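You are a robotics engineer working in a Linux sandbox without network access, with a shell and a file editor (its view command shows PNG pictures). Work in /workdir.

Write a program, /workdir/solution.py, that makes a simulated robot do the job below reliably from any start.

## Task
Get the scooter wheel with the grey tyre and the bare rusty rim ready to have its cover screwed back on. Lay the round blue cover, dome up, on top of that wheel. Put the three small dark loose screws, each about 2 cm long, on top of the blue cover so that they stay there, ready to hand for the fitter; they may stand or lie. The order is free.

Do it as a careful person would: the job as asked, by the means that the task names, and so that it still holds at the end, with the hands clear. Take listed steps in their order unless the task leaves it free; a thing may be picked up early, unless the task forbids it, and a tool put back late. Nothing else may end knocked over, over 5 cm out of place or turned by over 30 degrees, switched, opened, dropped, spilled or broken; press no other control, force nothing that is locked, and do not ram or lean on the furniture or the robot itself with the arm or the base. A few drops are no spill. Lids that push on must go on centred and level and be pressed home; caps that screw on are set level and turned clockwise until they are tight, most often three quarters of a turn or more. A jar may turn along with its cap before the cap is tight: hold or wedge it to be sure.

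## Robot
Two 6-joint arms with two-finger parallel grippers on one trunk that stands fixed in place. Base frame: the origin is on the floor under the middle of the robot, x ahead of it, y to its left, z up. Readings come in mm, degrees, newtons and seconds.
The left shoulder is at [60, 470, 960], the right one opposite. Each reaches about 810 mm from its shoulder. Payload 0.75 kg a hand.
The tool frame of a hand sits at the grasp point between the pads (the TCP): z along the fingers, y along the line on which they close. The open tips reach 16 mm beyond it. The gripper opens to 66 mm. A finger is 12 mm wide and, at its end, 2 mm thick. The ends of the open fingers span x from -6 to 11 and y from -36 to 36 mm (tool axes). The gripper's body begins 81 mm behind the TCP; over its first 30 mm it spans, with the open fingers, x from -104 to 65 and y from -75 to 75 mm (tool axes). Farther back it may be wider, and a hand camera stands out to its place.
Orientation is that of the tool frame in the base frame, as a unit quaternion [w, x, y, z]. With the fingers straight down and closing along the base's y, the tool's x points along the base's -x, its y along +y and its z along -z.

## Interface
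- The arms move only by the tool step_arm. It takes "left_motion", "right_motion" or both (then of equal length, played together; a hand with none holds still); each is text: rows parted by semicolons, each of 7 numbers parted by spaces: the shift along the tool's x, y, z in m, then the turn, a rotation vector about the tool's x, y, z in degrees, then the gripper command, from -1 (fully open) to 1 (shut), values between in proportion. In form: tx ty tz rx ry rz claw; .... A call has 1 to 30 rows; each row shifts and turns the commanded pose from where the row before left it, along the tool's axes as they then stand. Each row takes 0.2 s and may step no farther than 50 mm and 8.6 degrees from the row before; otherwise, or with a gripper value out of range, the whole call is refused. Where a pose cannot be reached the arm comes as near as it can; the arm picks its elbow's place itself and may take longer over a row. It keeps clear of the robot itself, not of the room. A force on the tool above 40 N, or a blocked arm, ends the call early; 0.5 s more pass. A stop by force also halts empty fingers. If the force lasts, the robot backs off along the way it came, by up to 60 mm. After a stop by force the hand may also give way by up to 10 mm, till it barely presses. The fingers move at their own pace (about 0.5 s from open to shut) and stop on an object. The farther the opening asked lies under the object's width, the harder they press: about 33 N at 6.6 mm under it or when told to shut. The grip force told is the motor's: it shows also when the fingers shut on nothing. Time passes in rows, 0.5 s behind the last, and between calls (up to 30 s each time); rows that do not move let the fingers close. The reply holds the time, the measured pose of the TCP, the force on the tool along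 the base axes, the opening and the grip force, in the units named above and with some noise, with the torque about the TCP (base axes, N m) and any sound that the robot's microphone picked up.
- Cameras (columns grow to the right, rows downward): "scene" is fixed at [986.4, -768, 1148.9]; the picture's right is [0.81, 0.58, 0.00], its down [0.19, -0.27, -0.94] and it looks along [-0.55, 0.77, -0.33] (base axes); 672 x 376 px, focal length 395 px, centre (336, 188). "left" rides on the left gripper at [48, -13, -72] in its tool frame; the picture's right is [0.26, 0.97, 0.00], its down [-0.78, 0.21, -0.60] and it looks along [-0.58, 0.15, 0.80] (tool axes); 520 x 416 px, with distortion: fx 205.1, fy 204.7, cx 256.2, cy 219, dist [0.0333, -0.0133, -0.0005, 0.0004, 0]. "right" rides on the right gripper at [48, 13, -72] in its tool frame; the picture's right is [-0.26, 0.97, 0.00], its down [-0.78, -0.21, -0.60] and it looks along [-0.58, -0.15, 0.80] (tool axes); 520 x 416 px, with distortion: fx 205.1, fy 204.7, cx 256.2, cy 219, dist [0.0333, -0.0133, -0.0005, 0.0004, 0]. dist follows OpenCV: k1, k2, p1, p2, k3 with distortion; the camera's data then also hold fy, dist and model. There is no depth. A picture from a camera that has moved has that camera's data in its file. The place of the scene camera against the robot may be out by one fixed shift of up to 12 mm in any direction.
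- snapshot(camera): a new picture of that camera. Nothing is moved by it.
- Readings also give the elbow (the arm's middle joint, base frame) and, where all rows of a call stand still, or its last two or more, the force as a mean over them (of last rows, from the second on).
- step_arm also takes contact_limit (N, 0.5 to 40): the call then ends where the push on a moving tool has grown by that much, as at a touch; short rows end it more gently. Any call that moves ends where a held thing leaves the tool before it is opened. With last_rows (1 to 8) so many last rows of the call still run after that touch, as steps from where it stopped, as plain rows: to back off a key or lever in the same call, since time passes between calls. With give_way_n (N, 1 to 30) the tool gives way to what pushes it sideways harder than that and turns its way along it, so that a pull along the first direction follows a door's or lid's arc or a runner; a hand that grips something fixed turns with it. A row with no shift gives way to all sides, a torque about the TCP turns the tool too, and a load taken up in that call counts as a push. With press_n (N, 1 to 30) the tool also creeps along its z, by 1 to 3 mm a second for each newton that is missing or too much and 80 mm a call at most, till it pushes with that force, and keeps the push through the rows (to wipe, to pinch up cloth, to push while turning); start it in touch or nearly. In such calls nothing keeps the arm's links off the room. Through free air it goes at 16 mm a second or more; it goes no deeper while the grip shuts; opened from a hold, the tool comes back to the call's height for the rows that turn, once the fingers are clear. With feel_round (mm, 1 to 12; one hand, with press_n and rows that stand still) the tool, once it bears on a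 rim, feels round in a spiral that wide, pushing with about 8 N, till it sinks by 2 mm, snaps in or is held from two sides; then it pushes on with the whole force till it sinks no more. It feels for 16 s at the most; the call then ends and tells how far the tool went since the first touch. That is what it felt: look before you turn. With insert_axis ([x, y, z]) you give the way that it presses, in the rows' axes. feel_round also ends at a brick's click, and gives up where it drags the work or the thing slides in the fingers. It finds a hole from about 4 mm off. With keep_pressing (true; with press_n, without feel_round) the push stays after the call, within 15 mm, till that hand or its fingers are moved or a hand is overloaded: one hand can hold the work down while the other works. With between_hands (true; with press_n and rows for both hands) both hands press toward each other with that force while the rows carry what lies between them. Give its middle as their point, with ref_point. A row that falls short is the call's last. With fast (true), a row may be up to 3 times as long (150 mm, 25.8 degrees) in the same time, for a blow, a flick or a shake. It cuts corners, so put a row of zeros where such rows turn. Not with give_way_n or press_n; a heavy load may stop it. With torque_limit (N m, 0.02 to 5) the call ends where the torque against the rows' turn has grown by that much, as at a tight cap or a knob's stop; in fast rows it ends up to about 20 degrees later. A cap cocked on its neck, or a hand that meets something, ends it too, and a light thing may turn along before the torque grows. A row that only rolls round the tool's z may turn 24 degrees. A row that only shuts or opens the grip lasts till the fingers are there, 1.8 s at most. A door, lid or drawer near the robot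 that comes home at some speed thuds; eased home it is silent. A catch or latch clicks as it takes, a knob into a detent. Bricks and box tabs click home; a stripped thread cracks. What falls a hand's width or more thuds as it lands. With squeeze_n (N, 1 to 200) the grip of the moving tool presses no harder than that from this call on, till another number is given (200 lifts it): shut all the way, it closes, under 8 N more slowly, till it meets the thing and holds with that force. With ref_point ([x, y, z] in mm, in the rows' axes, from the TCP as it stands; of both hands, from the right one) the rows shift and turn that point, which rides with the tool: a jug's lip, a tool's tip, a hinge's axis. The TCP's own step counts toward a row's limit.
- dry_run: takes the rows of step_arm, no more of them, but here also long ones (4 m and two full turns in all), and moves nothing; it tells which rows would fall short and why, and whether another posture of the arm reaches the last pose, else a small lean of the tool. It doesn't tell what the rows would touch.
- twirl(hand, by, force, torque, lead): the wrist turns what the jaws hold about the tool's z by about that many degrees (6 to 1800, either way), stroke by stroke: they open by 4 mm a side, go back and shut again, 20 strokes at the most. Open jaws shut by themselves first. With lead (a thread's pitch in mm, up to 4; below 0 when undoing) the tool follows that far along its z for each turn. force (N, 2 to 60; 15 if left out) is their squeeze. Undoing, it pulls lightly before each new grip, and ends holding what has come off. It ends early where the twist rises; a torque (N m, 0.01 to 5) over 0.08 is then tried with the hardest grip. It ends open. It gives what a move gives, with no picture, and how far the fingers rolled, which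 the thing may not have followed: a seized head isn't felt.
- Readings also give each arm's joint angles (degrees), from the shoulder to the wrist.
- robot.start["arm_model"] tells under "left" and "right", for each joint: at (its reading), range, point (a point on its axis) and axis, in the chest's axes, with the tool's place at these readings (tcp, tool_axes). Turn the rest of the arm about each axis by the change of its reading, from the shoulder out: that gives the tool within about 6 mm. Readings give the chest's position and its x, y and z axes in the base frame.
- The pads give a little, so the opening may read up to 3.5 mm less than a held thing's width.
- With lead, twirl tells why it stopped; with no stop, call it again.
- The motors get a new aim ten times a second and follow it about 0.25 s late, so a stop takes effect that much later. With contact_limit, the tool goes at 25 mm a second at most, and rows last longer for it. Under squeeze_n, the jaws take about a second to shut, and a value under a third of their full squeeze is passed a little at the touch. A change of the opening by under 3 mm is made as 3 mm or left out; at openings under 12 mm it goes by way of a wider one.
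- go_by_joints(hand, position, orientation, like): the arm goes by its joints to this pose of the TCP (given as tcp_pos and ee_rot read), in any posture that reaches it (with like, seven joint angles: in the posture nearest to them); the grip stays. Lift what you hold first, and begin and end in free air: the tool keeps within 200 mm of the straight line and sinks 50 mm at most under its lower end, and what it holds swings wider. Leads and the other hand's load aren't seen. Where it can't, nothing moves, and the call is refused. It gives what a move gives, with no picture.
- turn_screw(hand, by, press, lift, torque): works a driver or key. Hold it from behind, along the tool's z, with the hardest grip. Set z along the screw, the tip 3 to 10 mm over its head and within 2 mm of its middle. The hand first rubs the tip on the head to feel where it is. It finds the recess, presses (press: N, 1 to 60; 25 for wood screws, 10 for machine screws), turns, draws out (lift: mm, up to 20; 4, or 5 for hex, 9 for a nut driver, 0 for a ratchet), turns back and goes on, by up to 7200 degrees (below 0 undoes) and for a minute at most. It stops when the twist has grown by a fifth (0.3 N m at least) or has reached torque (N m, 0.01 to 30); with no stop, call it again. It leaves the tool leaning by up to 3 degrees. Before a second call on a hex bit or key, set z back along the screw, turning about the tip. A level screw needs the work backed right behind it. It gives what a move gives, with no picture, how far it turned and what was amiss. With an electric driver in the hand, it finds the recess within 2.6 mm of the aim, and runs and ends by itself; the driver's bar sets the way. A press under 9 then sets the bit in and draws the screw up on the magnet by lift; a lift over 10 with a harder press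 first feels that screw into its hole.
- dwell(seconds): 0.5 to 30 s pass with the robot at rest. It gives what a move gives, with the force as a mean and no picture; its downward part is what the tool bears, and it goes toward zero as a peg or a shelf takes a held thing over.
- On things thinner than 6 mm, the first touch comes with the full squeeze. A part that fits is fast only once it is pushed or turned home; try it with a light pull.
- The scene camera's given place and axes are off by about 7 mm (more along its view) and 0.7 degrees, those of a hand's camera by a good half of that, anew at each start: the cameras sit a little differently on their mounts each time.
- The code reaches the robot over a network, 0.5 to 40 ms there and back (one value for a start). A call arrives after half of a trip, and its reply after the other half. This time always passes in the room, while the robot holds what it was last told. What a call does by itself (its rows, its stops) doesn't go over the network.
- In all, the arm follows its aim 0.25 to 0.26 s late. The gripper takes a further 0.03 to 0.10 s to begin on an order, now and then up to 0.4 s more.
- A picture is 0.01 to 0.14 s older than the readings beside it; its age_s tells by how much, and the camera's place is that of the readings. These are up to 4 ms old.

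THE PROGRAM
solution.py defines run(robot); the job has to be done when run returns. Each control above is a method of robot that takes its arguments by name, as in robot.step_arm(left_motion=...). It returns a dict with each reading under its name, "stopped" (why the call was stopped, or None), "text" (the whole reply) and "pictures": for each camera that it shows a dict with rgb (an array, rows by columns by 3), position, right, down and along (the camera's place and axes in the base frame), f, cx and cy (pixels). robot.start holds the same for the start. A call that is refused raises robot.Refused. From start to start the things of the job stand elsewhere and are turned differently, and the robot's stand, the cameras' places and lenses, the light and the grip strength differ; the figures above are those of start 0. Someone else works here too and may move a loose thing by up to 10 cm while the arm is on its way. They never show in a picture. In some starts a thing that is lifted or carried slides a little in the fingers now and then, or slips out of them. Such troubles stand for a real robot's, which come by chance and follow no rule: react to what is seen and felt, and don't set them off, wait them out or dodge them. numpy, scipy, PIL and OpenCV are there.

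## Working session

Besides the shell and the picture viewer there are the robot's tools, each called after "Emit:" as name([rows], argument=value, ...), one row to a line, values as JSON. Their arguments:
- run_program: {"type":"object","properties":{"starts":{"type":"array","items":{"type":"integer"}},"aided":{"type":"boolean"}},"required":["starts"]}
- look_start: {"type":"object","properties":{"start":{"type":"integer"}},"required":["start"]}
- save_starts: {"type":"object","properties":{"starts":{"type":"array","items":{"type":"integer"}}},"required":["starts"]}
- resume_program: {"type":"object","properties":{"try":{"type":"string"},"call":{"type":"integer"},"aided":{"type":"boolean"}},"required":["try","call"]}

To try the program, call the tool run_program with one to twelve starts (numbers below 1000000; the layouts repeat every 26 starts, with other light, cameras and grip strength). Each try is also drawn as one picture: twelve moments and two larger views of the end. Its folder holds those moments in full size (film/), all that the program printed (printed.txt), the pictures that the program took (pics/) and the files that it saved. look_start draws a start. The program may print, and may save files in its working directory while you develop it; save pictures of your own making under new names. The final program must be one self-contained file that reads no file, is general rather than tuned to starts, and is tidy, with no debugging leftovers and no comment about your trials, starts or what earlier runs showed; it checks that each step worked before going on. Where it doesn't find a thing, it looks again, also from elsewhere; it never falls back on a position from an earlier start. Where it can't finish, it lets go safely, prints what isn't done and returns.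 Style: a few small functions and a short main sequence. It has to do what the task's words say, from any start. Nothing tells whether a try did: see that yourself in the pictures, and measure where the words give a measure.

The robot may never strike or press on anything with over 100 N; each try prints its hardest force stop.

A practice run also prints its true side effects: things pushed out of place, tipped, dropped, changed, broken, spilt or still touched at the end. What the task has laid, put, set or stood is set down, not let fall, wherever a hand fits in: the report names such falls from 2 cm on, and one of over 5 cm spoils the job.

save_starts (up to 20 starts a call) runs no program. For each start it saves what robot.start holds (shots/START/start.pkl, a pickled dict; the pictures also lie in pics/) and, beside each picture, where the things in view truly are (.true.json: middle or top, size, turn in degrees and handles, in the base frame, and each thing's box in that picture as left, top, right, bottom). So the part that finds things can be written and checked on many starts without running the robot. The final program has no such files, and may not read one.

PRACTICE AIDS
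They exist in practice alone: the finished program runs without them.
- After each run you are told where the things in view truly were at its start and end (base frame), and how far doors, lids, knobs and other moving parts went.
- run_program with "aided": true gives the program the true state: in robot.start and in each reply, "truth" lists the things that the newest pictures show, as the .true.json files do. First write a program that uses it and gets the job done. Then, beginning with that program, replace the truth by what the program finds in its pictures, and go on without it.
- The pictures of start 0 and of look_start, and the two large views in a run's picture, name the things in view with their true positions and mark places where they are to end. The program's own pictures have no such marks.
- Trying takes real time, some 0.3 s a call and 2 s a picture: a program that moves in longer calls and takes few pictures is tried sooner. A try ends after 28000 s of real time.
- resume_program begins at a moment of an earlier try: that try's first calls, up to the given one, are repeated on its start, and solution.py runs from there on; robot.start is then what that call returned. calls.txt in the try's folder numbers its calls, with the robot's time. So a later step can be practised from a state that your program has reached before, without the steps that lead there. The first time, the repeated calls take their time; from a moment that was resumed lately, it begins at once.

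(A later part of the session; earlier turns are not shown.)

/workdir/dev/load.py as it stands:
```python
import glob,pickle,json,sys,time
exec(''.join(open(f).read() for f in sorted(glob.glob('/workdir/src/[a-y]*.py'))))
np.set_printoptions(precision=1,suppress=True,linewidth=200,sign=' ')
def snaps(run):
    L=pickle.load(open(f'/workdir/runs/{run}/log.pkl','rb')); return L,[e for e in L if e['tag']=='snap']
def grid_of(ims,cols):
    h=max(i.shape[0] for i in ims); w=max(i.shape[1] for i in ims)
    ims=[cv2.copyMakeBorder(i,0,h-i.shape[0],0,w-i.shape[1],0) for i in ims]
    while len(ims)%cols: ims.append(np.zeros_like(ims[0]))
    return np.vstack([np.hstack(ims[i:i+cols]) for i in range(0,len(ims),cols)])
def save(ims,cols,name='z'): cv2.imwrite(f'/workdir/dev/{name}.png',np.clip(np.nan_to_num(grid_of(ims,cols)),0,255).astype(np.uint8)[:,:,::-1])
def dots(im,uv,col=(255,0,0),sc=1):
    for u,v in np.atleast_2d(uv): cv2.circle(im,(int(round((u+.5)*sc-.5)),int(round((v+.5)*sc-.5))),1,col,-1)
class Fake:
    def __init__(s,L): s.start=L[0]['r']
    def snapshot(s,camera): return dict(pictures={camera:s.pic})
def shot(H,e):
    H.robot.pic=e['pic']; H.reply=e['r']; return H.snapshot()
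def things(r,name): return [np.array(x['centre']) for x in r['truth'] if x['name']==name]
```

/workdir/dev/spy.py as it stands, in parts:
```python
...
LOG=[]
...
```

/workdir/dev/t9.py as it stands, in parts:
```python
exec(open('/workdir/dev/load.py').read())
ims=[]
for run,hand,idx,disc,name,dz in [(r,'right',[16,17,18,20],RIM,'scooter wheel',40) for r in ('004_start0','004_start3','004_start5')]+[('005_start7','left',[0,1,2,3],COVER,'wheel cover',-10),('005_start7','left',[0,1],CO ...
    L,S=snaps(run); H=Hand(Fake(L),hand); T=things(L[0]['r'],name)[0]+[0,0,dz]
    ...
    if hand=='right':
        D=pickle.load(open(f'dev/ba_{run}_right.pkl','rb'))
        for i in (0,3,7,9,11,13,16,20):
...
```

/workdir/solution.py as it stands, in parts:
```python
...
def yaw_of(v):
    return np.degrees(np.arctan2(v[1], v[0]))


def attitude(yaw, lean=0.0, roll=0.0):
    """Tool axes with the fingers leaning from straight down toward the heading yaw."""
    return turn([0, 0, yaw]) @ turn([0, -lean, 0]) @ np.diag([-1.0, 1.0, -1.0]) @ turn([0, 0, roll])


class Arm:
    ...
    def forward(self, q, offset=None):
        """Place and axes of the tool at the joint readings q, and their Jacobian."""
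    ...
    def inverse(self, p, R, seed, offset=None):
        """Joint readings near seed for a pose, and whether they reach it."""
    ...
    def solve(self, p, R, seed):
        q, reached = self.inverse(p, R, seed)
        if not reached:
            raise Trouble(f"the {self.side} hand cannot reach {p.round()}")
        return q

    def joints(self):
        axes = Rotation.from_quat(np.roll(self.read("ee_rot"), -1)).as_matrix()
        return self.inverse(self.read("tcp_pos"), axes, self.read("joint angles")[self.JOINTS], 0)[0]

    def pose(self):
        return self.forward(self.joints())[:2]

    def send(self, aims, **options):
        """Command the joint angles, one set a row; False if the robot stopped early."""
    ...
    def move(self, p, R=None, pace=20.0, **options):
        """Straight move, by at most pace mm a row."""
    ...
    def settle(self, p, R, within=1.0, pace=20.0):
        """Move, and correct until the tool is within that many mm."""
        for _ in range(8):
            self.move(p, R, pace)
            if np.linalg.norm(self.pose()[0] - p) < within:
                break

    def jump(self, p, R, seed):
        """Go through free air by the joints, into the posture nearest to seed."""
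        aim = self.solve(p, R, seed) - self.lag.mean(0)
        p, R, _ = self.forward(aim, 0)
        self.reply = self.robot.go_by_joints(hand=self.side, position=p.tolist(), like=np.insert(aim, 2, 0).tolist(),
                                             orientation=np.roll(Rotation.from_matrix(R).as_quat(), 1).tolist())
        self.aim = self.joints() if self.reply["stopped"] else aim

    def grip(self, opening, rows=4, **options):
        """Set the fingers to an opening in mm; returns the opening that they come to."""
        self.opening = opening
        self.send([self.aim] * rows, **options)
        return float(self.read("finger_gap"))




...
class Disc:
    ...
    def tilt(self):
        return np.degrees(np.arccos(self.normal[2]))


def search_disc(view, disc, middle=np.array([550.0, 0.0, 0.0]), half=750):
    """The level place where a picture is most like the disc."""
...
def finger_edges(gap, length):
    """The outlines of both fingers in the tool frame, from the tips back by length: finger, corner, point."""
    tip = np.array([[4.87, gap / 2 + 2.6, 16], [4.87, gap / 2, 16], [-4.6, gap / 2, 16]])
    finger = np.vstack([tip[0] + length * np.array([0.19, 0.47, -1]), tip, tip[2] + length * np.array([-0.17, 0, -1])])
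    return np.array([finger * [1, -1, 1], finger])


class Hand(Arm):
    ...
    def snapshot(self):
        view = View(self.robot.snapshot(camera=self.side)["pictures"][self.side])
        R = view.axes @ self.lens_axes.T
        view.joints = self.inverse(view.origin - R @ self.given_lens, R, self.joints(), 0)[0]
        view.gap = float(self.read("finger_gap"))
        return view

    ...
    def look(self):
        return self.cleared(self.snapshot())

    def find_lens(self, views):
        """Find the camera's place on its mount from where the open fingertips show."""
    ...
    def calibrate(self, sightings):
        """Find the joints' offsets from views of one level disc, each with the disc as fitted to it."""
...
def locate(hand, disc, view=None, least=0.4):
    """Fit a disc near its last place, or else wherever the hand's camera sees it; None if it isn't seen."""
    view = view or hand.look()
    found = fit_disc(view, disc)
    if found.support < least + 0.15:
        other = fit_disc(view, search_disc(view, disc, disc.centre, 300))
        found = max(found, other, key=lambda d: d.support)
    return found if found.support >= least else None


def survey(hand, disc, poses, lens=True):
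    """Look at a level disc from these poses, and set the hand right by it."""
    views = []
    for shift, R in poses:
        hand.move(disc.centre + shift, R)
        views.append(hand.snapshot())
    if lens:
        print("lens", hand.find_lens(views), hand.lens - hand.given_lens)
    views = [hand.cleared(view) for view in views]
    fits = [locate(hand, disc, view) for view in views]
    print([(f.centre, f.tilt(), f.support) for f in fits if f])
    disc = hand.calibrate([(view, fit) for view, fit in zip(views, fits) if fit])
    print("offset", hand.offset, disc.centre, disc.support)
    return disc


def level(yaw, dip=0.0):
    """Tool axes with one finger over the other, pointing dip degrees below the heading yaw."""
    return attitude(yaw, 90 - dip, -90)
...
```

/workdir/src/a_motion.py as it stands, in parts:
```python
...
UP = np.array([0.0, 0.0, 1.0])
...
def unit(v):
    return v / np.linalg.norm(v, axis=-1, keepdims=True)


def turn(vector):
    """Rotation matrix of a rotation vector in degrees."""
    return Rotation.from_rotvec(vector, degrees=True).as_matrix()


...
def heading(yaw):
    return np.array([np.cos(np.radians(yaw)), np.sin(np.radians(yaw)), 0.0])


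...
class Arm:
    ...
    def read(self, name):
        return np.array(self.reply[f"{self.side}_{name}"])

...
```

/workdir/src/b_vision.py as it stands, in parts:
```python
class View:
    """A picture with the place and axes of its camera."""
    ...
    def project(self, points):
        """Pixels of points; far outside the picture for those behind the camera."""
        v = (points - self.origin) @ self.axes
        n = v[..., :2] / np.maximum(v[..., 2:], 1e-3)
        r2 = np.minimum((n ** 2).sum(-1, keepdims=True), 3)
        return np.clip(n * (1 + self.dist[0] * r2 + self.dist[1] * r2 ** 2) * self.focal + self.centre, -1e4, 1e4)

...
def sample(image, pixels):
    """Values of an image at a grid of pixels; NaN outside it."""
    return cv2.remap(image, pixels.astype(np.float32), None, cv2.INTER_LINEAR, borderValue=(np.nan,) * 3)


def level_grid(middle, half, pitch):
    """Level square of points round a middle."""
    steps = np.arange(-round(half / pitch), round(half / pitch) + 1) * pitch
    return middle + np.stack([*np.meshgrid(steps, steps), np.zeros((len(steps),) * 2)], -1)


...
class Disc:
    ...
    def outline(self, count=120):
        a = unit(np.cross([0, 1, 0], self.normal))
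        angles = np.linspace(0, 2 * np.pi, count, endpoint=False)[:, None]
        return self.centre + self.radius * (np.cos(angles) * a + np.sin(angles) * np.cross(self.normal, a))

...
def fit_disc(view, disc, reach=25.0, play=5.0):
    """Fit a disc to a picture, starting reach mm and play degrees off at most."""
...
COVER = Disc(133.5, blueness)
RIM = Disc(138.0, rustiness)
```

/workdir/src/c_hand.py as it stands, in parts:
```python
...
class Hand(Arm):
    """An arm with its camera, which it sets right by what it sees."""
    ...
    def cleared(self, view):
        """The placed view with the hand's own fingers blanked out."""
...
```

Emit:
run_program(starts=[0], aided=true)

```text
start 0: the program ran to its end; ended at 88 s after 81 calls; force stops 0; side effects: none; picture: runs/007_start0/film.png
truly, at the start (base frame, mm): wheel cover middle [600.0, 240.0, 901.0], turned -90.0 degrees; scooter wheel middle [570.0, -70.0, 767.0], turned -90.0 degrees; cover screw middle [518.0, -319.0, 730.0], turned 62.0 degrees; cover screw middle [485.0, -344.0, 730.0], turned 30.0 degrees; cover screw middle [678.0, -394.0, 730.0], turned -140.0 degrees; old engine middle [786.0, 744.0, 852.0], turned -90.0 degrees; spark plug middle [741.0, 551.0, 926.0], turned -90.0 degrees
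truly, at the end (base frame, mm): wheel cover middle [561.0, -72.0, 817.0], turned -69.0 degrees; scooter wheel middle [570.0, -70.0, 767.0], turned -90.0 degrees; cover screw middle [518.0, -319.0, 730.0], turned 62.0 degrees; cover screw middle [485.0, -344.0, 730.0], turned 30.0 degrees; cover screw middle [678.0, -394.0, 730.0], turned -140.0 degrees; grease tin middle [600.0, 240.0, 809.0], turned -90.0 degrees; screwdriver middle [824.0, 65.0, 865.0], turned 6.0 degrees; hammer middle [885.0, -177.0, 861.0], turned -93.0 degrees
775)), (array([602.4, 225. , 906. ]), np.float64(3.3008956135519743), np.float64(0.825))]
offset [-0.   0.8 -1.4 -3.   3.1  4.6] [600.4 253.6 895.6] 0.7833333333333333
[(array([597. , 252.6, 891.9]), np.float64(1.0136168903304406), np.float64(0.7416666666666667)), (array([594.6, 250.3, 888.9]), np.float64(1.1997585706644085), np.float64(0.7166666666666667)), (array([596.7, 246.8, 889.3]), np.float64(1.3838504150816497), np.float64(0.5333333333333333))]
offset [ 0.  -0.3  1.8 -1.2  3.4  1.3] [590.8 254.3 884.3] 0.5333333333333333
   truth [('wheel cover', [600.0, 240.0, 901.0], 0, -90.0)]
gap 30.0 12.0 4.6
   truth [('wheel cover', [600.0, 240.0, 901.0], 1, -90.0)]
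[-79.7  85.9  31.6] 5.3 [  7.4  -0.5 -16.9]
   truth [('wheel cover', [599.0, 240.0, 919.0], 6, -90.0)]
   truth [('wheel cover', [569.0, -92.0, 917.0], 6, -72.0)]
Disc(radius=133.5, shade=<function blueness at 0x7ff89d9b27a0>, centre=array([563. , -98.3, 901.2]), normal=array([ 0.1, -0. ,  1. ]), support=np.float64(0.7833333333333333)) [ 59.6  46.2  91.9  37.1 -62.6  65.9]
25 [2.  0.1 2.6] [573.6 -81.2 873.8] [0.295, -0.183, 0.938] 20.326288386933502 0.7833333333333333 [ 56.8  38.9  93.9  44.5 -44.4  57.1]
   truth [('wheel cover', [581.0, -76.0, 889.0], 20, -73.0)]
8 [-0.1 -0.8  1.2] [571.4 -82.  855.4] [0.3, -0.168, 0.939] 20.111075557267142 0.7916666666666666 [ 57.1  41.6  93.8  42.8 -46.9  60.2]
   truth [('wheel cover', [579.0, -77.0, 870.0], 20, -73.0)]
0 [-0.2 -1.1  0.7] [571.3 -82.3 846.9] [0.302, -0.166, 0.939] 20.181003932890903 0.825 [ 57.   42.8  93.7  41.7 -47.7  61.8]
   truth [('wheel cover', [579.0, -77.0, 862.0], 20, -73.0)]
dip 10.118369732806455 [-76.3  67.   77.8] [-0.1  0.1 -1. ]
0.15 [ 57.2  41.3  91.6  47.7 -42.1  56.9]
   truth [('wheel cover', [579.0, -79.0, 862.0], 21, -73.0)]
0.3 [ 57.2  40.6  90.1  54.5 -36.7  50.3]
   truth [('wheel cover', [576.0, -79.0, 855.0], 18, -71.0)]
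0.5 [ 56.9  41.   86.   68.2 -30.6  36.4]
   truth [('wheel cover', [573.0, -79.0, 849.0], 15, -70.0)]
0.75 [ 56.3  42.8  79.   96.  -25.7   8.7]
   truth [('wheel cover', [570.0, -80.0, 843.0], 13, -69.0)]
1 [ 55.9  46.   71.6 125.1 -28.7 -19.8]
   truth [('wheel cover', [568.0, -80.0, 838.0], 10, -69.0)]
   truth [('wheel cover', [566.0, -79.0, 833.0], 9, -68.0)]
   truth [('wheel cover', [564.0, -77.0, 829.0], 7, -69.0)]
   truth [('wheel cover', [563.0, -76.0, 826.0], 6, -69.0)]
[-0.7  0.8 -3.1] 1.6968046001683532 0.7333333333333333
   truth [('wheel cover', [561.0, -72.0, 817.0], 0, -69.0)]
```

View /workdir/runs/007_start0/film.png

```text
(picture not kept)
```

```bash
cd /workdir; head -12 runs/007_start0/printed.txt; python3 - <<'E'
import pickle
L=pickle.load(open('runs/007_start0/log.pkl','rb')); S=[e for e in L if e['tag']=='snap']
print([(i,e['hand']) for i,e in enumerate(S)])
E
python3 dev/view.py 007_start0 "[0,1,2,8,9,10,12,13,14,17,18,19]" 4 0.9 n
```

```text
[595.8 222.5 901.7] [564.2 -77.4 815.5]
   truth [('wheel cover', [600.0, 240.0, 901.0], 0, -90.0), ('scooter wheel', [570.0, -70.0, 767.0], 0, -90.0)]
lens 0.5168497 [-3.4 -0.7 -4.3]
[(array([574.4, -64.1, 822.8]), np.float64(2.942968388253813), np.float64(0.875)), (array([572.2, -63.9, 818.7]), np.float64(2.7805904637813237), np.float64(0.65)), (array([573.1, -64.6, 821.6]), np.float64(2.9706389808774545), np.float64(0.7666666666666667))]
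offset [-0.   0.1  1.6 -1.3  0.3 -1.7] [564.5 -77.3 802.6] 0.6333333333333333
lens 0.6131539 [-7.1 -2.4 -1.4]
[(array([602.7, 221.9, 898.3]), np.float64(3.4363696466097955), np.float64(0.775)), (array([602.4, 225. , 906. ]), np.float64(3.3008956135519743), np.float64(0.825))]
offset [-0.   0.8 -1.4 -3.   3.1  4.6] [600.4 253.6 895.6] 0.7833333333333333
[(array([597. , 252.6, 891.9]), np.float64(1.0136168903304406), np.float64(0.7416666666666667)), (array([594.6, 250.3, 888.9]), np.float64(1.1997585706644085), np.float64(0.7166666666666667)), (array([596.7, 246.8, 889.3]), np.float64(1.3838504150816497), np.float64(0.5333333333333333))]
offset [ 0.  -0.3  1.8 -1.2  3.4  1.3] [590.8 254.3 884.3] 0.5333333333333333
   truth [('wheel cover', [600.0, 240.0, 901.0], 0, -90.0)]
gap 30.0 12.0 4.6
[(0, 'right'), (1, 'right'), (2, 'right'), (3, 'left'), (4, 'left'), (5, 'left'), (6, 'left'), (7, 'left'), (8, 'left'), (9, 'left'), (10, 'left'), (11, 'scene'), (12, 'left'), (13, 'left'), (14, 'right'), (15, 'right'), (16, 'right'), (17, 'right'), (18, 'scene'), (19, 'left'), (20, 'right'), (21, 'right'), (22, 'right'), (23, 'right'), (24, 'right'), (25, 'scene'), (26, 'right'), (27, 'right'), (28, 'right'), (29, 'right'), (30, 'scene')]
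```

View /workdir/dev/z.png

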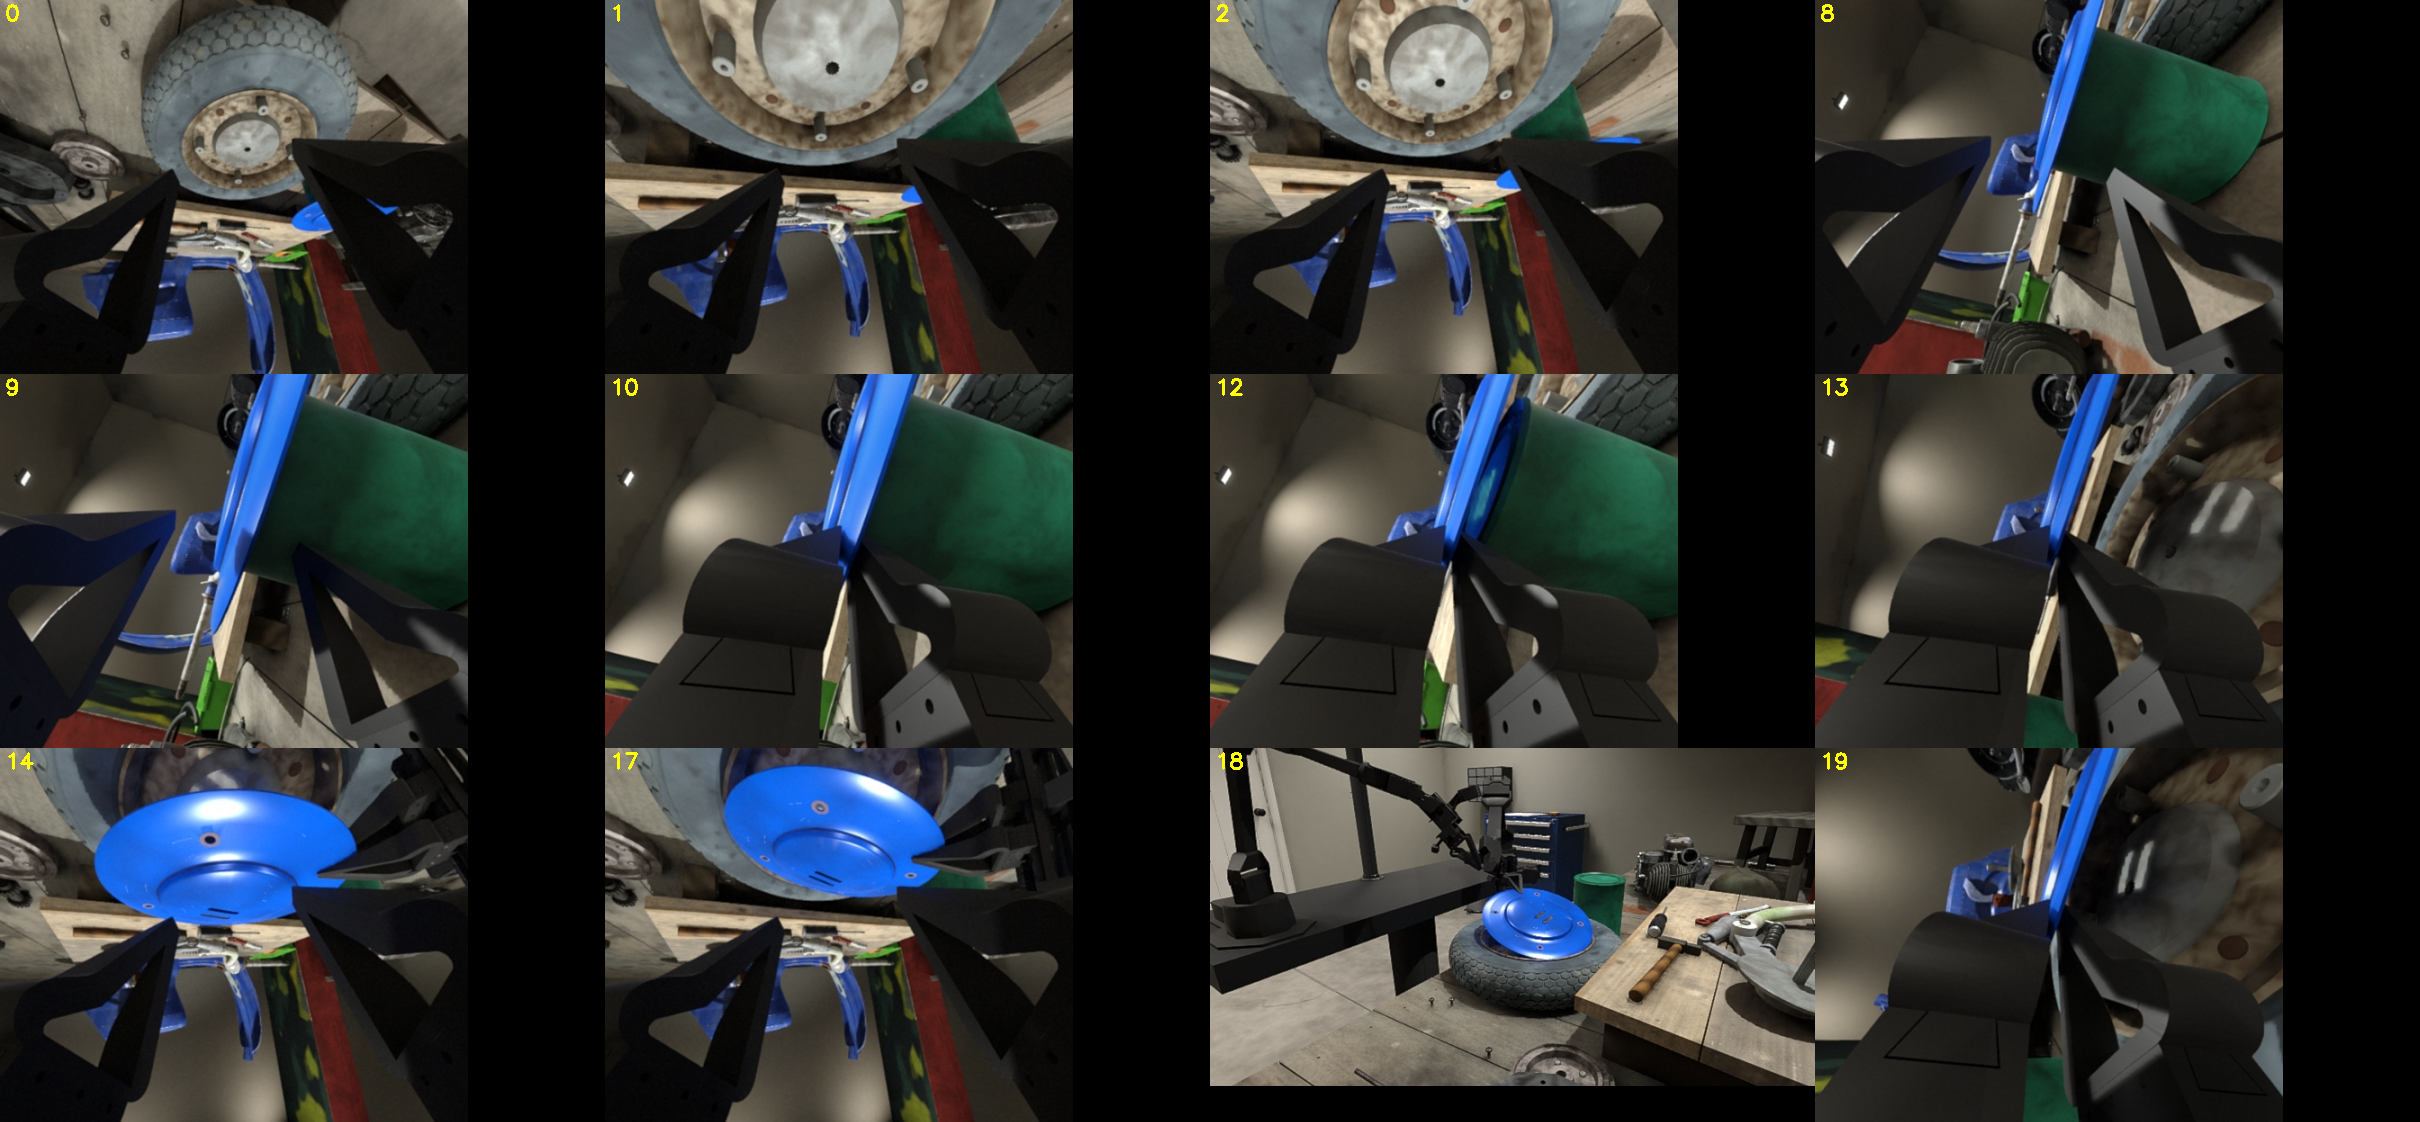

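```bash
cd /workdir; cat > dev/t10.py <<'E'
exec(open('/workdir/dev/load.py').read())
L,S=snaps('007_start0'); H=Hand(Fake(L),'right'); H.lens=H.lens+[-3.4,-.7,-4.3]; H.offset=np.array([0,.1,1.6,-1.3,.3,-1.7])
rim=replace(RIM,centre=np.array([564.5,-77.3,802.6]),normal=UP); ims=[]
for i in (2,17,24,29):
    v=H.cleared(shot(H,S[i])); im=cv2.resize(S[i]['pic']['rgb'],None,fx=2.4,fy=2.4,interpolation=cv2.INTER_CUBIC)
    dots(im,v.project(rim.outline()),sc=2.4)
    if i>2:
        T=things(S[i]['r'],'wheel cover')[0]
        c=fit_disc(v,replace(COVER,centre=T-[3,3,15],normal=turn(np.cross(UP,heading(-29))*{17:20,24:10,29:0}[i])@UP)); print(c.centre,T,c.normal.round(3).tolist()); dots(im,v.project(c.outline()),(0,255,0),sc=2.4)
    ims.append(im[:520,150:1150])
save(ims,2)
E
python3 dev/t10.py
```

```text
[571.5 -82.  847.4] [579. -77. 862.] [0.302, -0.167, 0.939]
[562.2 -85.8 822.2] [568. -80. 838.] [0.171, -0.071, 0.983]
[564.1 -76.2 800. ] [561. -72. 817.] [0.029, 0.002, 1.0]
```

View /workdir/dev/z.png

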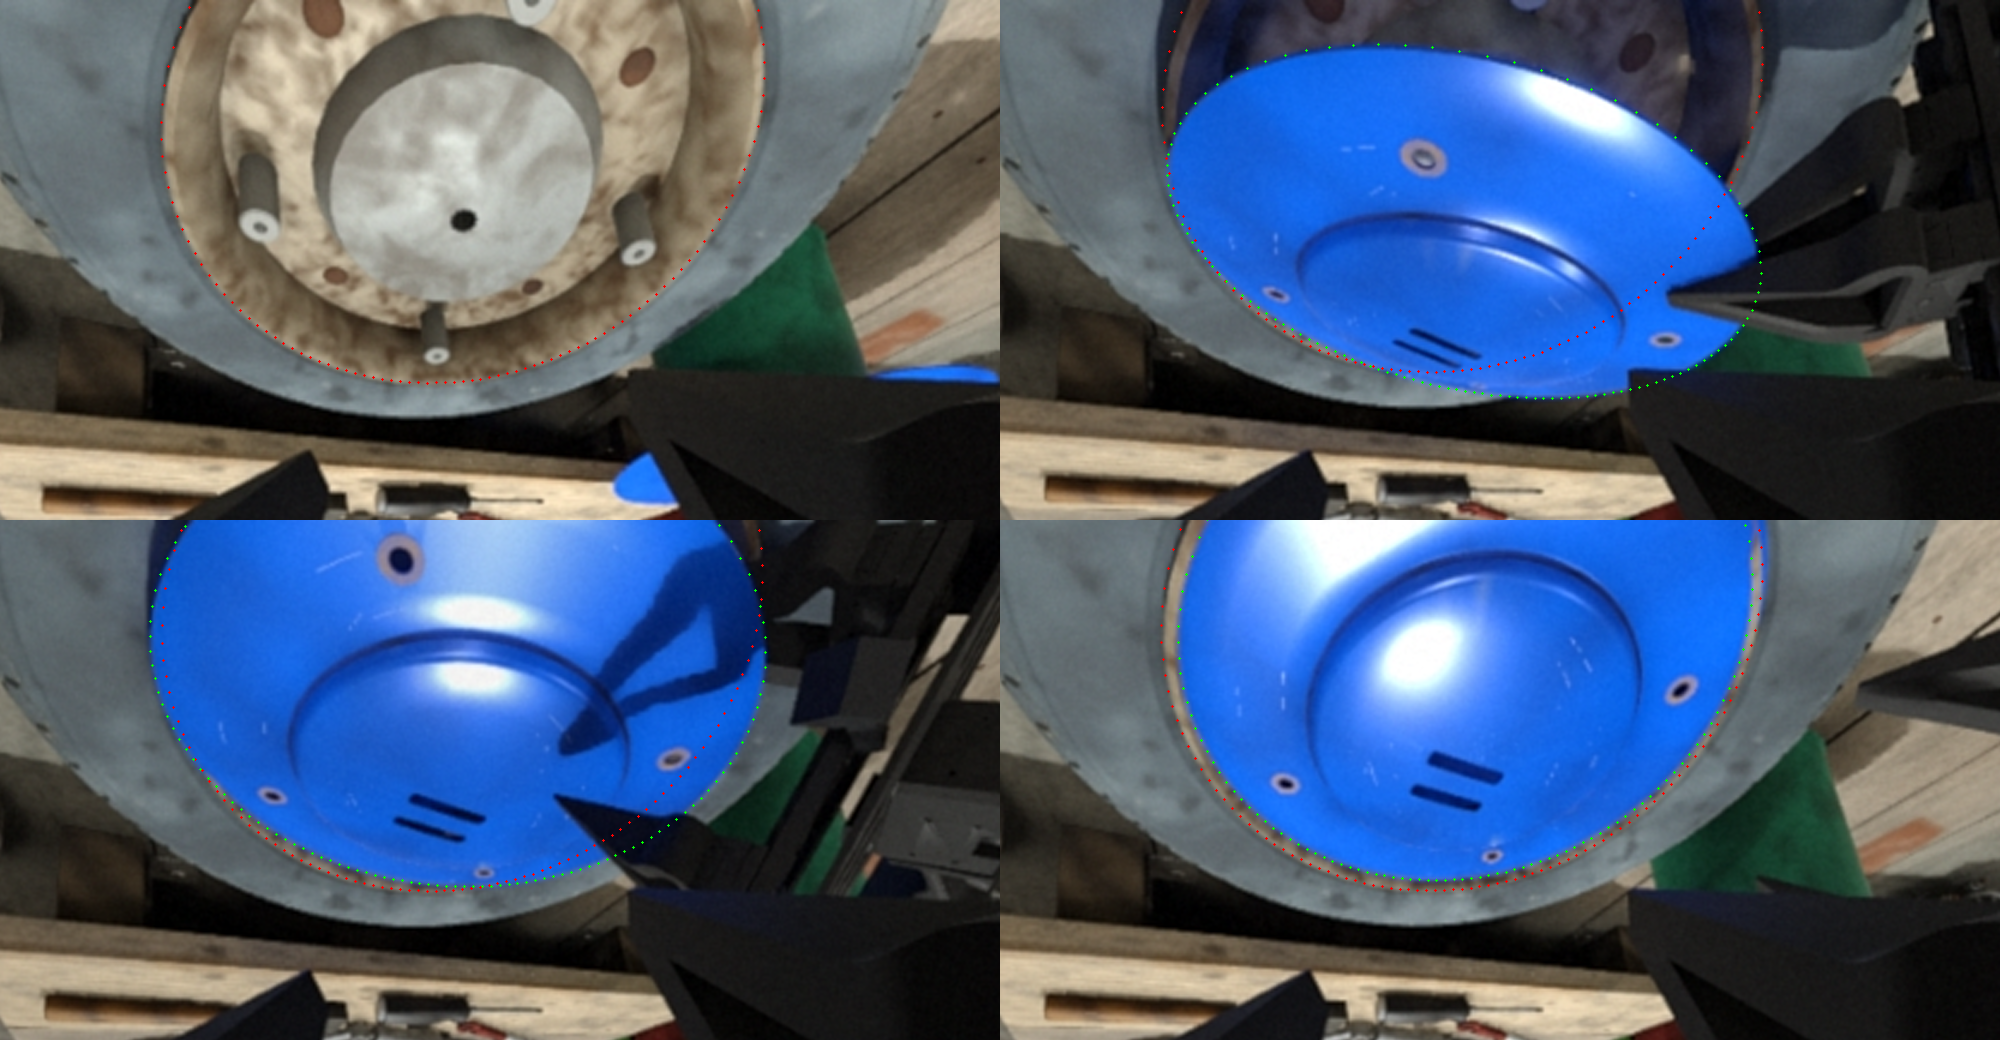

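```bash
cd /workdir; cat > dev/t10.py <<'E'
exec(open('/workdir/dev/load.py').read())
L,S=snaps('007_start0'); H=Hand(Fake(L),'right'); H.lens=H.lens+[-3.4,-.7,-4.3]; H.offset=np.array([0,.1,1.6,-1.3,.3,-1.7])
ims=[]
v=H.cleared(shot(H,S[29])); im=cv2.resize(S[29]['pic']['rgb'],None,fx=3,fy=3,interpolation=cv2.INTER_CUBIC)
for z,col in ((801.5,(255,0,0)),):
    dots(im,v.project(replace(COVER,centre=np.array([556.7,-78.6,z]),normal=UP).outline()),col,sc=3)
print(S[29]['truth'][:2],S[30]['truth'][:2], v.origin)
ims.append(im[:620,300:1350])
ims.append(cv2.resize(S[30]['pic']['rgb'][160:300,250:480],None,fx=4.4,fy=4.4,interpolation=cv2.INTER_CUBIC))
save(ims,2)
E
python3 dev/t10.py
```

```text
[{'name': 'wheel cover', 'centre': [561.0, -72.0, 817.0], 'size': [267.0, 267.0, 20.0], 'yaw': -69.0, 'tilt': 0, 'foot_top_z': [807.0, 828.0]}, {'name': 'scooter wheel', 'centre': [570.0, -70.0, 767.0], 'size': [434.0, 434.0, 94.0], 'yaw': -90.0, 'tilt': 0, 'foot_top_z': [720.0, 814.0]}] [{'name': 'wheel cover', 'centre': [561.0, -72.0, 817.0], 'size': [267.0, 267.0, 20.0], 'yaw': -69.0, 'tilt': 0, 'foot_top_z': [807.0, 828.0]}, {'name': 'scooter wheel', 'centre': [570.0, -70.0, 767.0], 'size': [434.0, 434.0, 94.0], 'yaw': -90.0, 'tilt': 0, 'foot_top_z': [720.0, 814.0]}] [ 382.6 -207.9 1016.7]
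```

View /workdir/dev/z.png

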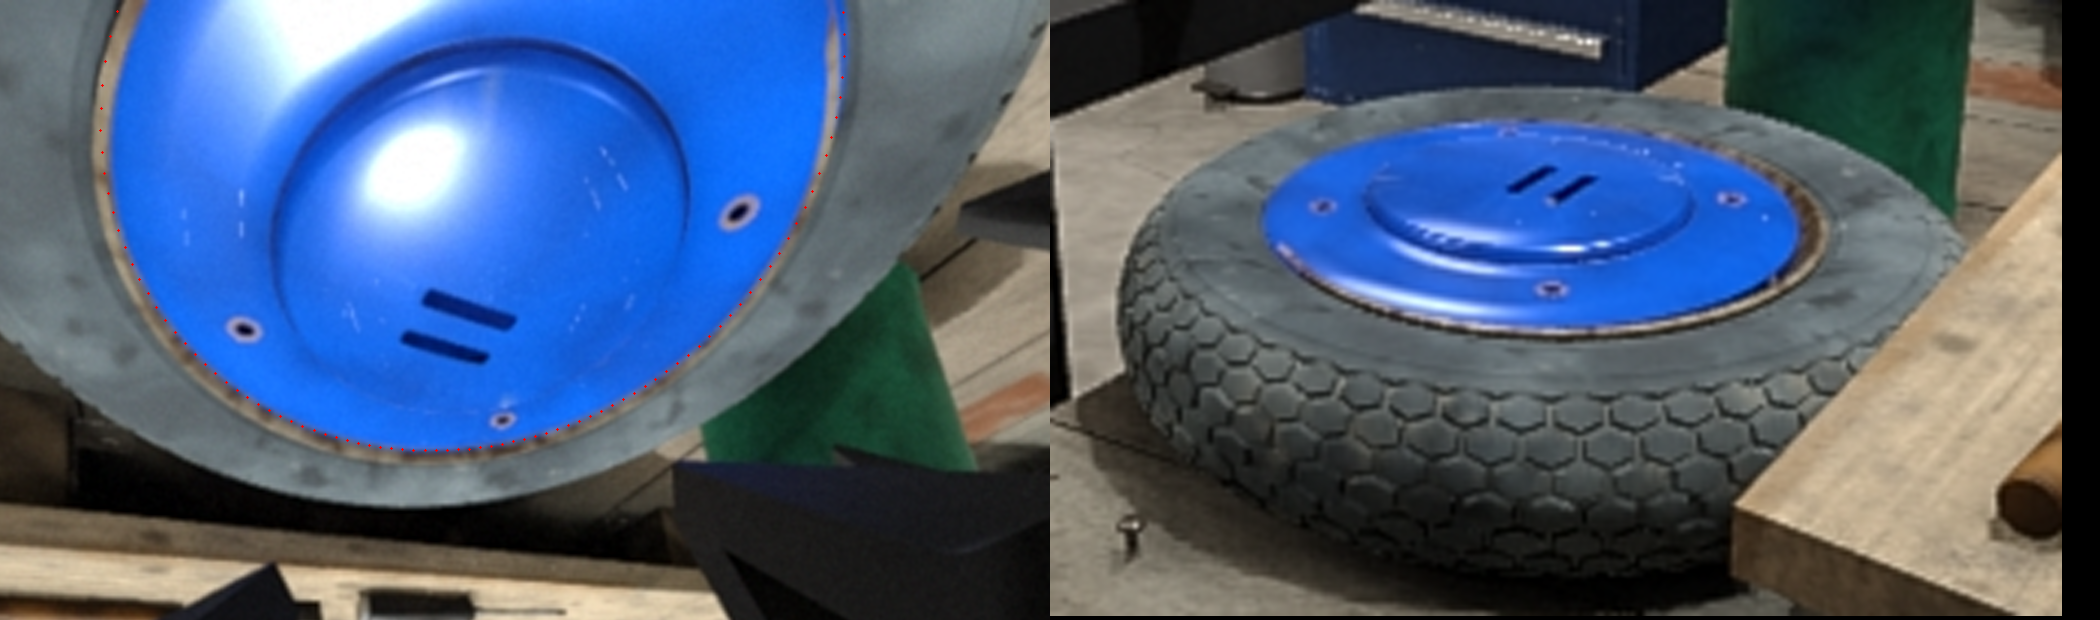

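```bash
cd /workdir; cat > dev/t11.py <<'E'
exec(open('/workdir/dev/load.py').read())
ims=[]
for run in ('004_start0','004_start3','004_start5'):
    L,S=snaps(run); D=pickle.load(open(f'dev/ba_{run}_right.pkl','rb')); row=[]
    for i in range(16):
        v=View(S[i]['pic']); v.origin=v.origin+D[i][:3]; v.axes=turn(D[i][3:])@v.axes
        for s in things(L[0]['r'],'cover screw'):
            h=s+[0,0,7]; uv=v.project(h); r=v.origin-h
            if 20<uv[0]<500 and 15<uv[1]<150:
                o=sample(v.rgb,v.project(level_grid(h,24,.3))); o=np.nan_to_num(o).astype(np.uint8).copy()
                cv2.putText(o,f'{np.linalg.norm(r):.0f} {np.degrees(np.arccos(unit(r)[2])):.0f}',(2,14),0,.5,(255,255,0),1); row.append((np.linalg.norm(r),o))
    row.sort(key=lambda a:a[0]); ims+=[row[int(k)][1] for k in np.linspace(0,len(row)-1,12)]
save(ims,12)
E
python3 dev/t11.py
```

```text
(no output)
```

View /workdir/dev/z.png

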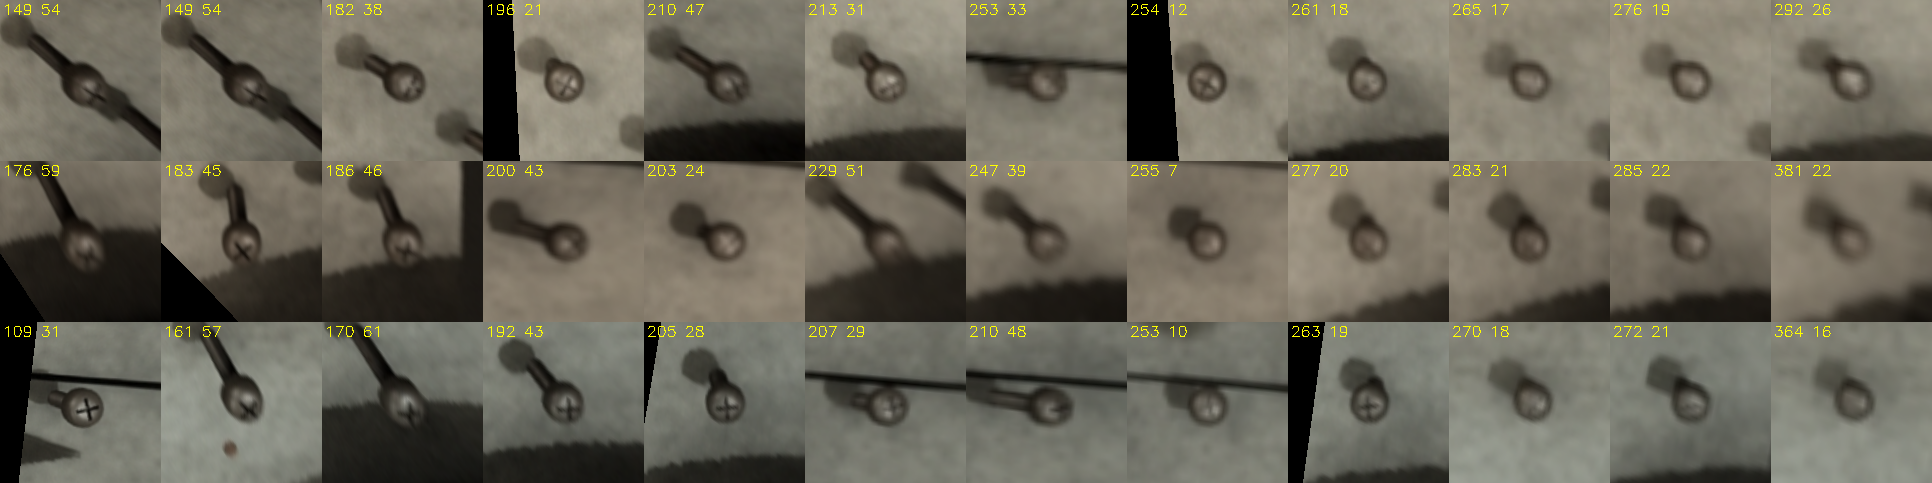

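```bash
cd /workdir; cat > src/d_cover.py <<'E'


DOWNWARD = [0, 0, 90, 0, 60, 0]  # joint angles of a posture with the fingers down
SIDEWAYS = [0, 20, 130, -50, -60, 90]  # and of one with the fingers level, one over the other
PINCH = 116.0  # distance of the grasp point from the cover's middle


def locate(hand, disc, view=None, least=0.4):
    """Fit a disc near its last place, or else wherever the hand's camera sees it; None if it isn't seen."""
    view = view or hand.look()
    found = fit_disc(view, disc)
    if found.support < least + 0.15:
        other = fit_disc(view, search_disc(view, disc, disc.centre, 300))
        found = max(found, other, key=lambda d: d.support)
    return found if found.support >= least else None


def survey(hand, disc, poses, lens=True):
    """Look at a level disc from these poses, and set the hand right by it."""
    views = []
    for shift, R in poses:
        hand.move(disc.centre + shift, R)
        views.append(hand.snapshot())
    if lens:
        log("lens", hand.find_lens(views), hand.lens - hand.given_lens)
    views = [hand.cleared(view) for view in views]
    fits = [locate(hand, disc, view) for view in views]
    disc = hand.calibrate([(view, fit) for view, fit in zip(views, fits) if fit])
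    log("offset", hand.offset, disc.centre, disc.support, [f and round(f.support, 2) for f in fits])
    return disc


def level(yaw, dip=0.0):
    """Tool axes with one finger over the other, pointing dip degrees below the heading yaw."""
    return attitude(yaw, 90 - dip, -90)


def survey_wheel(right, rim):
    yaw = yaw_of(rim.centre - right.shoulder)
    ahead = heading(yaw)
    poses = [(230 * UP - 200 * ahead, attitude(yaw, 20)), (140 * UP - 100 * ahead, attitude(yaw, 32)),
             (190 * UP - 140 * ahead, attitude(yaw, 30))]
    right.jump(rim.centre + poses[0][0], poses[0][1], DOWNWARD)
    return survey(right, rim, poses)


def take_cover(left, cover):
    poses = [([-90, 40, 180], attitude(-22, 5)), ([-130, 90, 180], attitude(-35, 20))]
    left.jump(cover.centre + poses[0][0], poses[0][1], DOWNWARD)
    cover = survey(left, cover, poses)
    ahead, R = heading(-47), level(-47, -6)
    left.move(cover.centre - 190 * ahead + 180 * UP)
    left.jump(cover.centre - 190 * ahead + 140 * UP, level(-47), SIDEWAYS)
    cover = survey(left, cover, [(140 * UP - 190 * ahead, level(-47, 10)), (90 * UP - 230 * ahead, level(-47)),
                                 (50 * UP - 175 * ahead, R)], lens=False)
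    left.move(cover.centre - 170 * ahead, R)
    left.settle(cover.centre - PINCH * ahead + 3 * UP, R, 1.5, pace=10)
    left.grip(12)
    log("gap", left.grip(0, 6))
    left.move(left.pose()[0] + 45 * UP, pace=8, learn=False)
    log("lifted", left.read("finger_gap"), truth="wheel cover")


def lay_cover(left, right, rim):
    yaw = yaw_of(rim.centre - left.shoulder) + 18
    ahead = heading(yaw)
    left.move((rim.centre - PINCH * ahead) * [1, 1, 0] + left.pose()[0][2] * UP, level(yaw, -6), pace=12)
    held = locate(right, replace(COVER, centre=left.pose()[0] + PINCH * ahead, normal=UP))
    log("carried", left.read("finger_gap"), held and held.support, truth="wheel cover")
    slant = turn(18 * np.cross(UP, ahead))
    for above in (20, 3):
        goal = replace(held, centre=rim.centre + above * UP + (COVER.radius + 4) * ahead - COVER.radius * slant @ ahead, normal=slant @ UP)
        (p, R), swing = left.pose(), turn(np.degrees(np.cross(held.normal, goal.normal)))
        left.settle(goal.centre + swing @ (p - held.centre), swing @ R, pace=10)
        held = locate(right, goal)
        log("held", held.centre - goal.centre, round(held.tilt(), 1), left.read("finger_gap"), truth="wheel cover")
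    p, R = left.pose()
    dip, tip = np.degrees(np.arcsin(-R[2, 2])), p + 16 * R[:, 2]
    edge = held.centre - COVER.radius * unit(ahead - held.normal * (ahead @ held.normal))
    shift = rim.centre - (COVER.radius - 4) * ahead + 30 * UP - edge
    edge = tip - 33 * R[:, 2]
    for share in (0.15, 0.35, 0.6, 1):
        R, left.opening = level(yaw, dip + share * (43 - dip)), min(66, 4 + 110 * share)
        left.move(edge + share * shift + 17 * R[:, 2] - left.opening / 2 * R[:, 1], R, pace=6)
        log("lower", share, truth="wheel cover")
    for _ in range(4):
        left.move(left.pose()[0] - 14 * ahead, R, pace=4)
        log("out", truth="wheel cover")
    left.move(left.pose()[0] - 20 * ahead + 100 * UP, R, pace=15)
    laid = locate(right, replace(COVER, centre=rim.centre, normal=UP))
    log("laid", laid.centre - rim.centre, laid.tilt(), laid.support, truth="wheel cover")
    left.move(rim.centre + [-150, 330, 260])
    return laid
E
cat > src/e_screws.py <<'E'


HEAD = 17.0  # height of a standing screw's head
WHEEL_HEIGHT = 88.0  # of the rim over the bench


def head_likeness(view, grid):
    """How much each point of a level grid looks like the middle of a screw's head: a dark, reddish ring."""
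    pitch = grid[0, 1, 0] - grid[0, 0, 0]
    r = np.linalg.norm(level_grid(0, 10, pitch), axis=-1)
    ring, halo = (np.exp(-((r - 5.3) / width) ** 2 / 2) for width in (1.0, 2.5))
    rgb = sample(view.rgb, view.project(grid))
    score = cv2.filter2D(np.nan_to_num(np.log(rgb.mean(-1) + 5)), -1, halo / halo.sum() - ring / ring.sum())
    return np.where(cv2.dilate(np.isnan(rgb[..., 0]).astype(np.uint8), np.uint8(r < 10)) > 0, np.nan, score)


def pinpoint(views, rough, reach=12):
    """The point on which the views' rays to a screw's head meet."""
    normal, total = np.outer(UP, UP) / 30, UP * rough[2] / 30
    for view in views:
        grid = level_grid(rough, reach + 10, 0.4)
        score = np.nan_to_num(head_likeness(view, grid)) * (np.linalg.norm(grid - rough, axis=-1) < reach)
        ray = unit(grid.reshape(-1, 3)[score.argmax()] - view.origin)
        across = np.eye(3) - np.outer(ray, ray)
        normal, total = normal + across, total + across @ view.origin
    return np.linalg.solve(normal, total)


def gripper_points(gap=26.0):
    """Points on the gripper's fingers and body in the tool frame."""
    fingers = np.vstack([finger_edges(gap, length)[:, [0, 4]].reshape(-1, 3) for length in (0, 15, 30, 50, 75)])
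    body = [[x, y, z] for x in (-104, -20, 65) for y in (-75, -38, 0, 38, 75) for z in (-81, -111)]
    return np.vstack([fingers, body])


def clearance(p, R, rim, others):
    """Room between the gripper and the tyre, the robot's own beam and other screws."""
    points = p + gripper_points() @ R.T
    off = points - (rim.centre - 41 * UP)
    tyre = np.hypot(np.linalg.norm(off[:, :2], axis=1) - 170, off[:, 2]) - 49
    screws = [np.linalg.norm(points - other, axis=1).min() - 8 for other in others]
    return min(tyre.min(), points[:, 0].min() - 215, *screws)


def choose_grasp(right, head, lean, rim, others):
    natural, best = yaw_of(head - right.shoulder), (-np.inf, None)
    for yaw in natural + np.arange(-60, 91, 10):
        R = attitude(yaw, lean)
        if all(right.inverse(head + up * UP, R, DOWNWARD)[1] for up in (-10, 130)):
            score = min(clearance(head - 8 * R[:, 2], R, rim, others), 20) - abs(yaw - natural) / 15
            best = max(best, (score, yaw), key=lambda b: b[0])
    return best[1]


def sweep(right, rim):
    """Views straight down on the bench beside the wheel."""
    views = []
    for x in np.linspace(-170, 160, 7):
        p = rim.centre + [x, -340, 45]
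        lean = next(lean for lean in (0, 10, 20, 30, 40) if right.inverse(p, attitude(10, lean - 4), DOWNWARD)[1])
        right.move(p, attitude(10, lean))
        views.append(right.look())
    return views
E
cat > dev/e5.py <<'E'
def experiment(robot):
    left, right = Hand(robot,'left'), Hand(robot,'right')
    scene=View(robot.start['pictures']['scene'])
    cover, rim = (fit_disc(scene, search_disc(scene,d)) for d in (COVER,RIM))
    rim=survey_wheel(right,rim); take_cover(left,cover); laid=lay_cover(left,right,rim)
    right.move(rim.centre+[-150,-340,150],attitude(10,0))
    note('sweep',right,rim); sweep(right,rim); note('swept',right,rim)
    W=things(robot.start,'scooter wheel')[0]; shift=rim.centre-W-[0,0,41]
    yaw=yaw_of(rim.centre-right.shoulder)
    spots=[rim.centre+36*heading(yaw+a)+UP*17 for a in (85,-85,180)]
    lean=next(l for l in range(20,50,2) if all(right.inverse(s+UP*up,attitude(yaw,l-3),DOWNWARD)[1] for s in spots for up in (0,60)))
    right.move(right.pose()[0]+UP*60); robot.snapshot(camera='scene')
    S=[s for s in things(robot.last,'cover screw')]; S.sort(key=lambda s:s[0]); print('lean',lean,S)
    for k,s in enumerate(S):
        head=s+shift+[0,0,7]
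        gy=choose_grasp(right,head,lean,rim,[o+shift+[0,0,7] for o in S[k+1:]]); R=attitude(gy,lean); d=heading(gy); side=np.cross(UP,d)
        right.opening=26; right.move(head*[1,1,0]+UP*(rim.centre[2]+70),R); views=[]
        for off in (UP*100+side*40+d*10,UP*100-side*40+d*10,UP*55):
            right.move(head+off,R); views.append(right.look())
        h=pinpoint(views,head); print('yaw',round(gy),'head',h-head,[pinpoint([v],h)-h for v in views])
        right.settle(h-8*R[:,2]+UP*25,R,1.5,10); right.look()
        right.settle(h-8*R[:,2],R,.9,5); right.look(); p0=right.pose()[0]; print('   at',p0-(h-8*R[:,2]))
        log('   gap',right.grip(0,6),right.pose()[0]-p0,truth=s); right.look(); p0=right.pose()[0]
        right.move(p0+UP*30,R,pace=6); right.look(); log('   up',right.read('finger_gap'),truth=s)
        right.move(p0*[1,1,0]+UP*(rim.centre[2]+75),R)
        R2=attitude(yaw,lean); goal=spots[k]+UP*HEAD+R2@R.T@(p0-h)
        right.move(goal+UP*40,R2); right.look(); right.settle(goal+UP*8,R2,1,8); right.look(); s=spots[k]-shift+UP*10
        aim=right.aim.copy(); q0=right.joints()
        for dz in (5,3,1.5,0,-1.5,-3):
            right.move(goal+UP*dz,R2,pace=2,learn=False) if dz==5 else right.send([right.aim+np.linalg.solve(right.forward(q0)[2],np.r_[0,0,dz-last,0,0,0])]*2)
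            last=dz; log('   down',dz,right.pose()[0]-goal,right.read('contact_force'),truth=s)
        right.look()
        log('   open',right.grip(16,3),right.grip(24,3),right.pose()[0]-goal,truth=s); right.look()
        right.move(right.pose()[0]+UP*25-heading(yaw)*8,R2,pace=5); right.move(right.pose()[0]+UP*40,R2); right.look(); log('   left',truth=s)
    right.move(rim.centre-heading(yaw)*100+UP*140,attitude(yaw,32)); right.grip(66); right.look()
E
cat >> dev/spy.py <<'E'
def log(*a,truth=None):
    last=next(e for e in LOG[::-1] if e['tag'] not in ('snap','note'))['r']; T=last.get('truth') or []
    if isinstance(truth,str): T=[t for t in T if t['name']==truth]
    elif truth is not None: T=sorted([t for t in T if t['name']=='cover screw'],key=lambda t:np.linalg.norm(t['centre']-truth))[:1]
    else: T=[]
    print(*[round(float(x),2) if isinstance(x,(float,np.floating)) else x for x in a],*[f"| {[int(c) for c in t['centre']]} tilt {t['tilt']}" for t in T])
def note(what,hand,*a): LOG.append(dict(tag='note',what=what,offset=hand.offset.copy(),lens=hand.lens.copy(),a=[x.centre if isinstance(x,Disc) else x for x in a]))
E
cat src/[a-y]*.py dev/e5.py dev/spy.py > solution.py
```

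```text
(no output)
```

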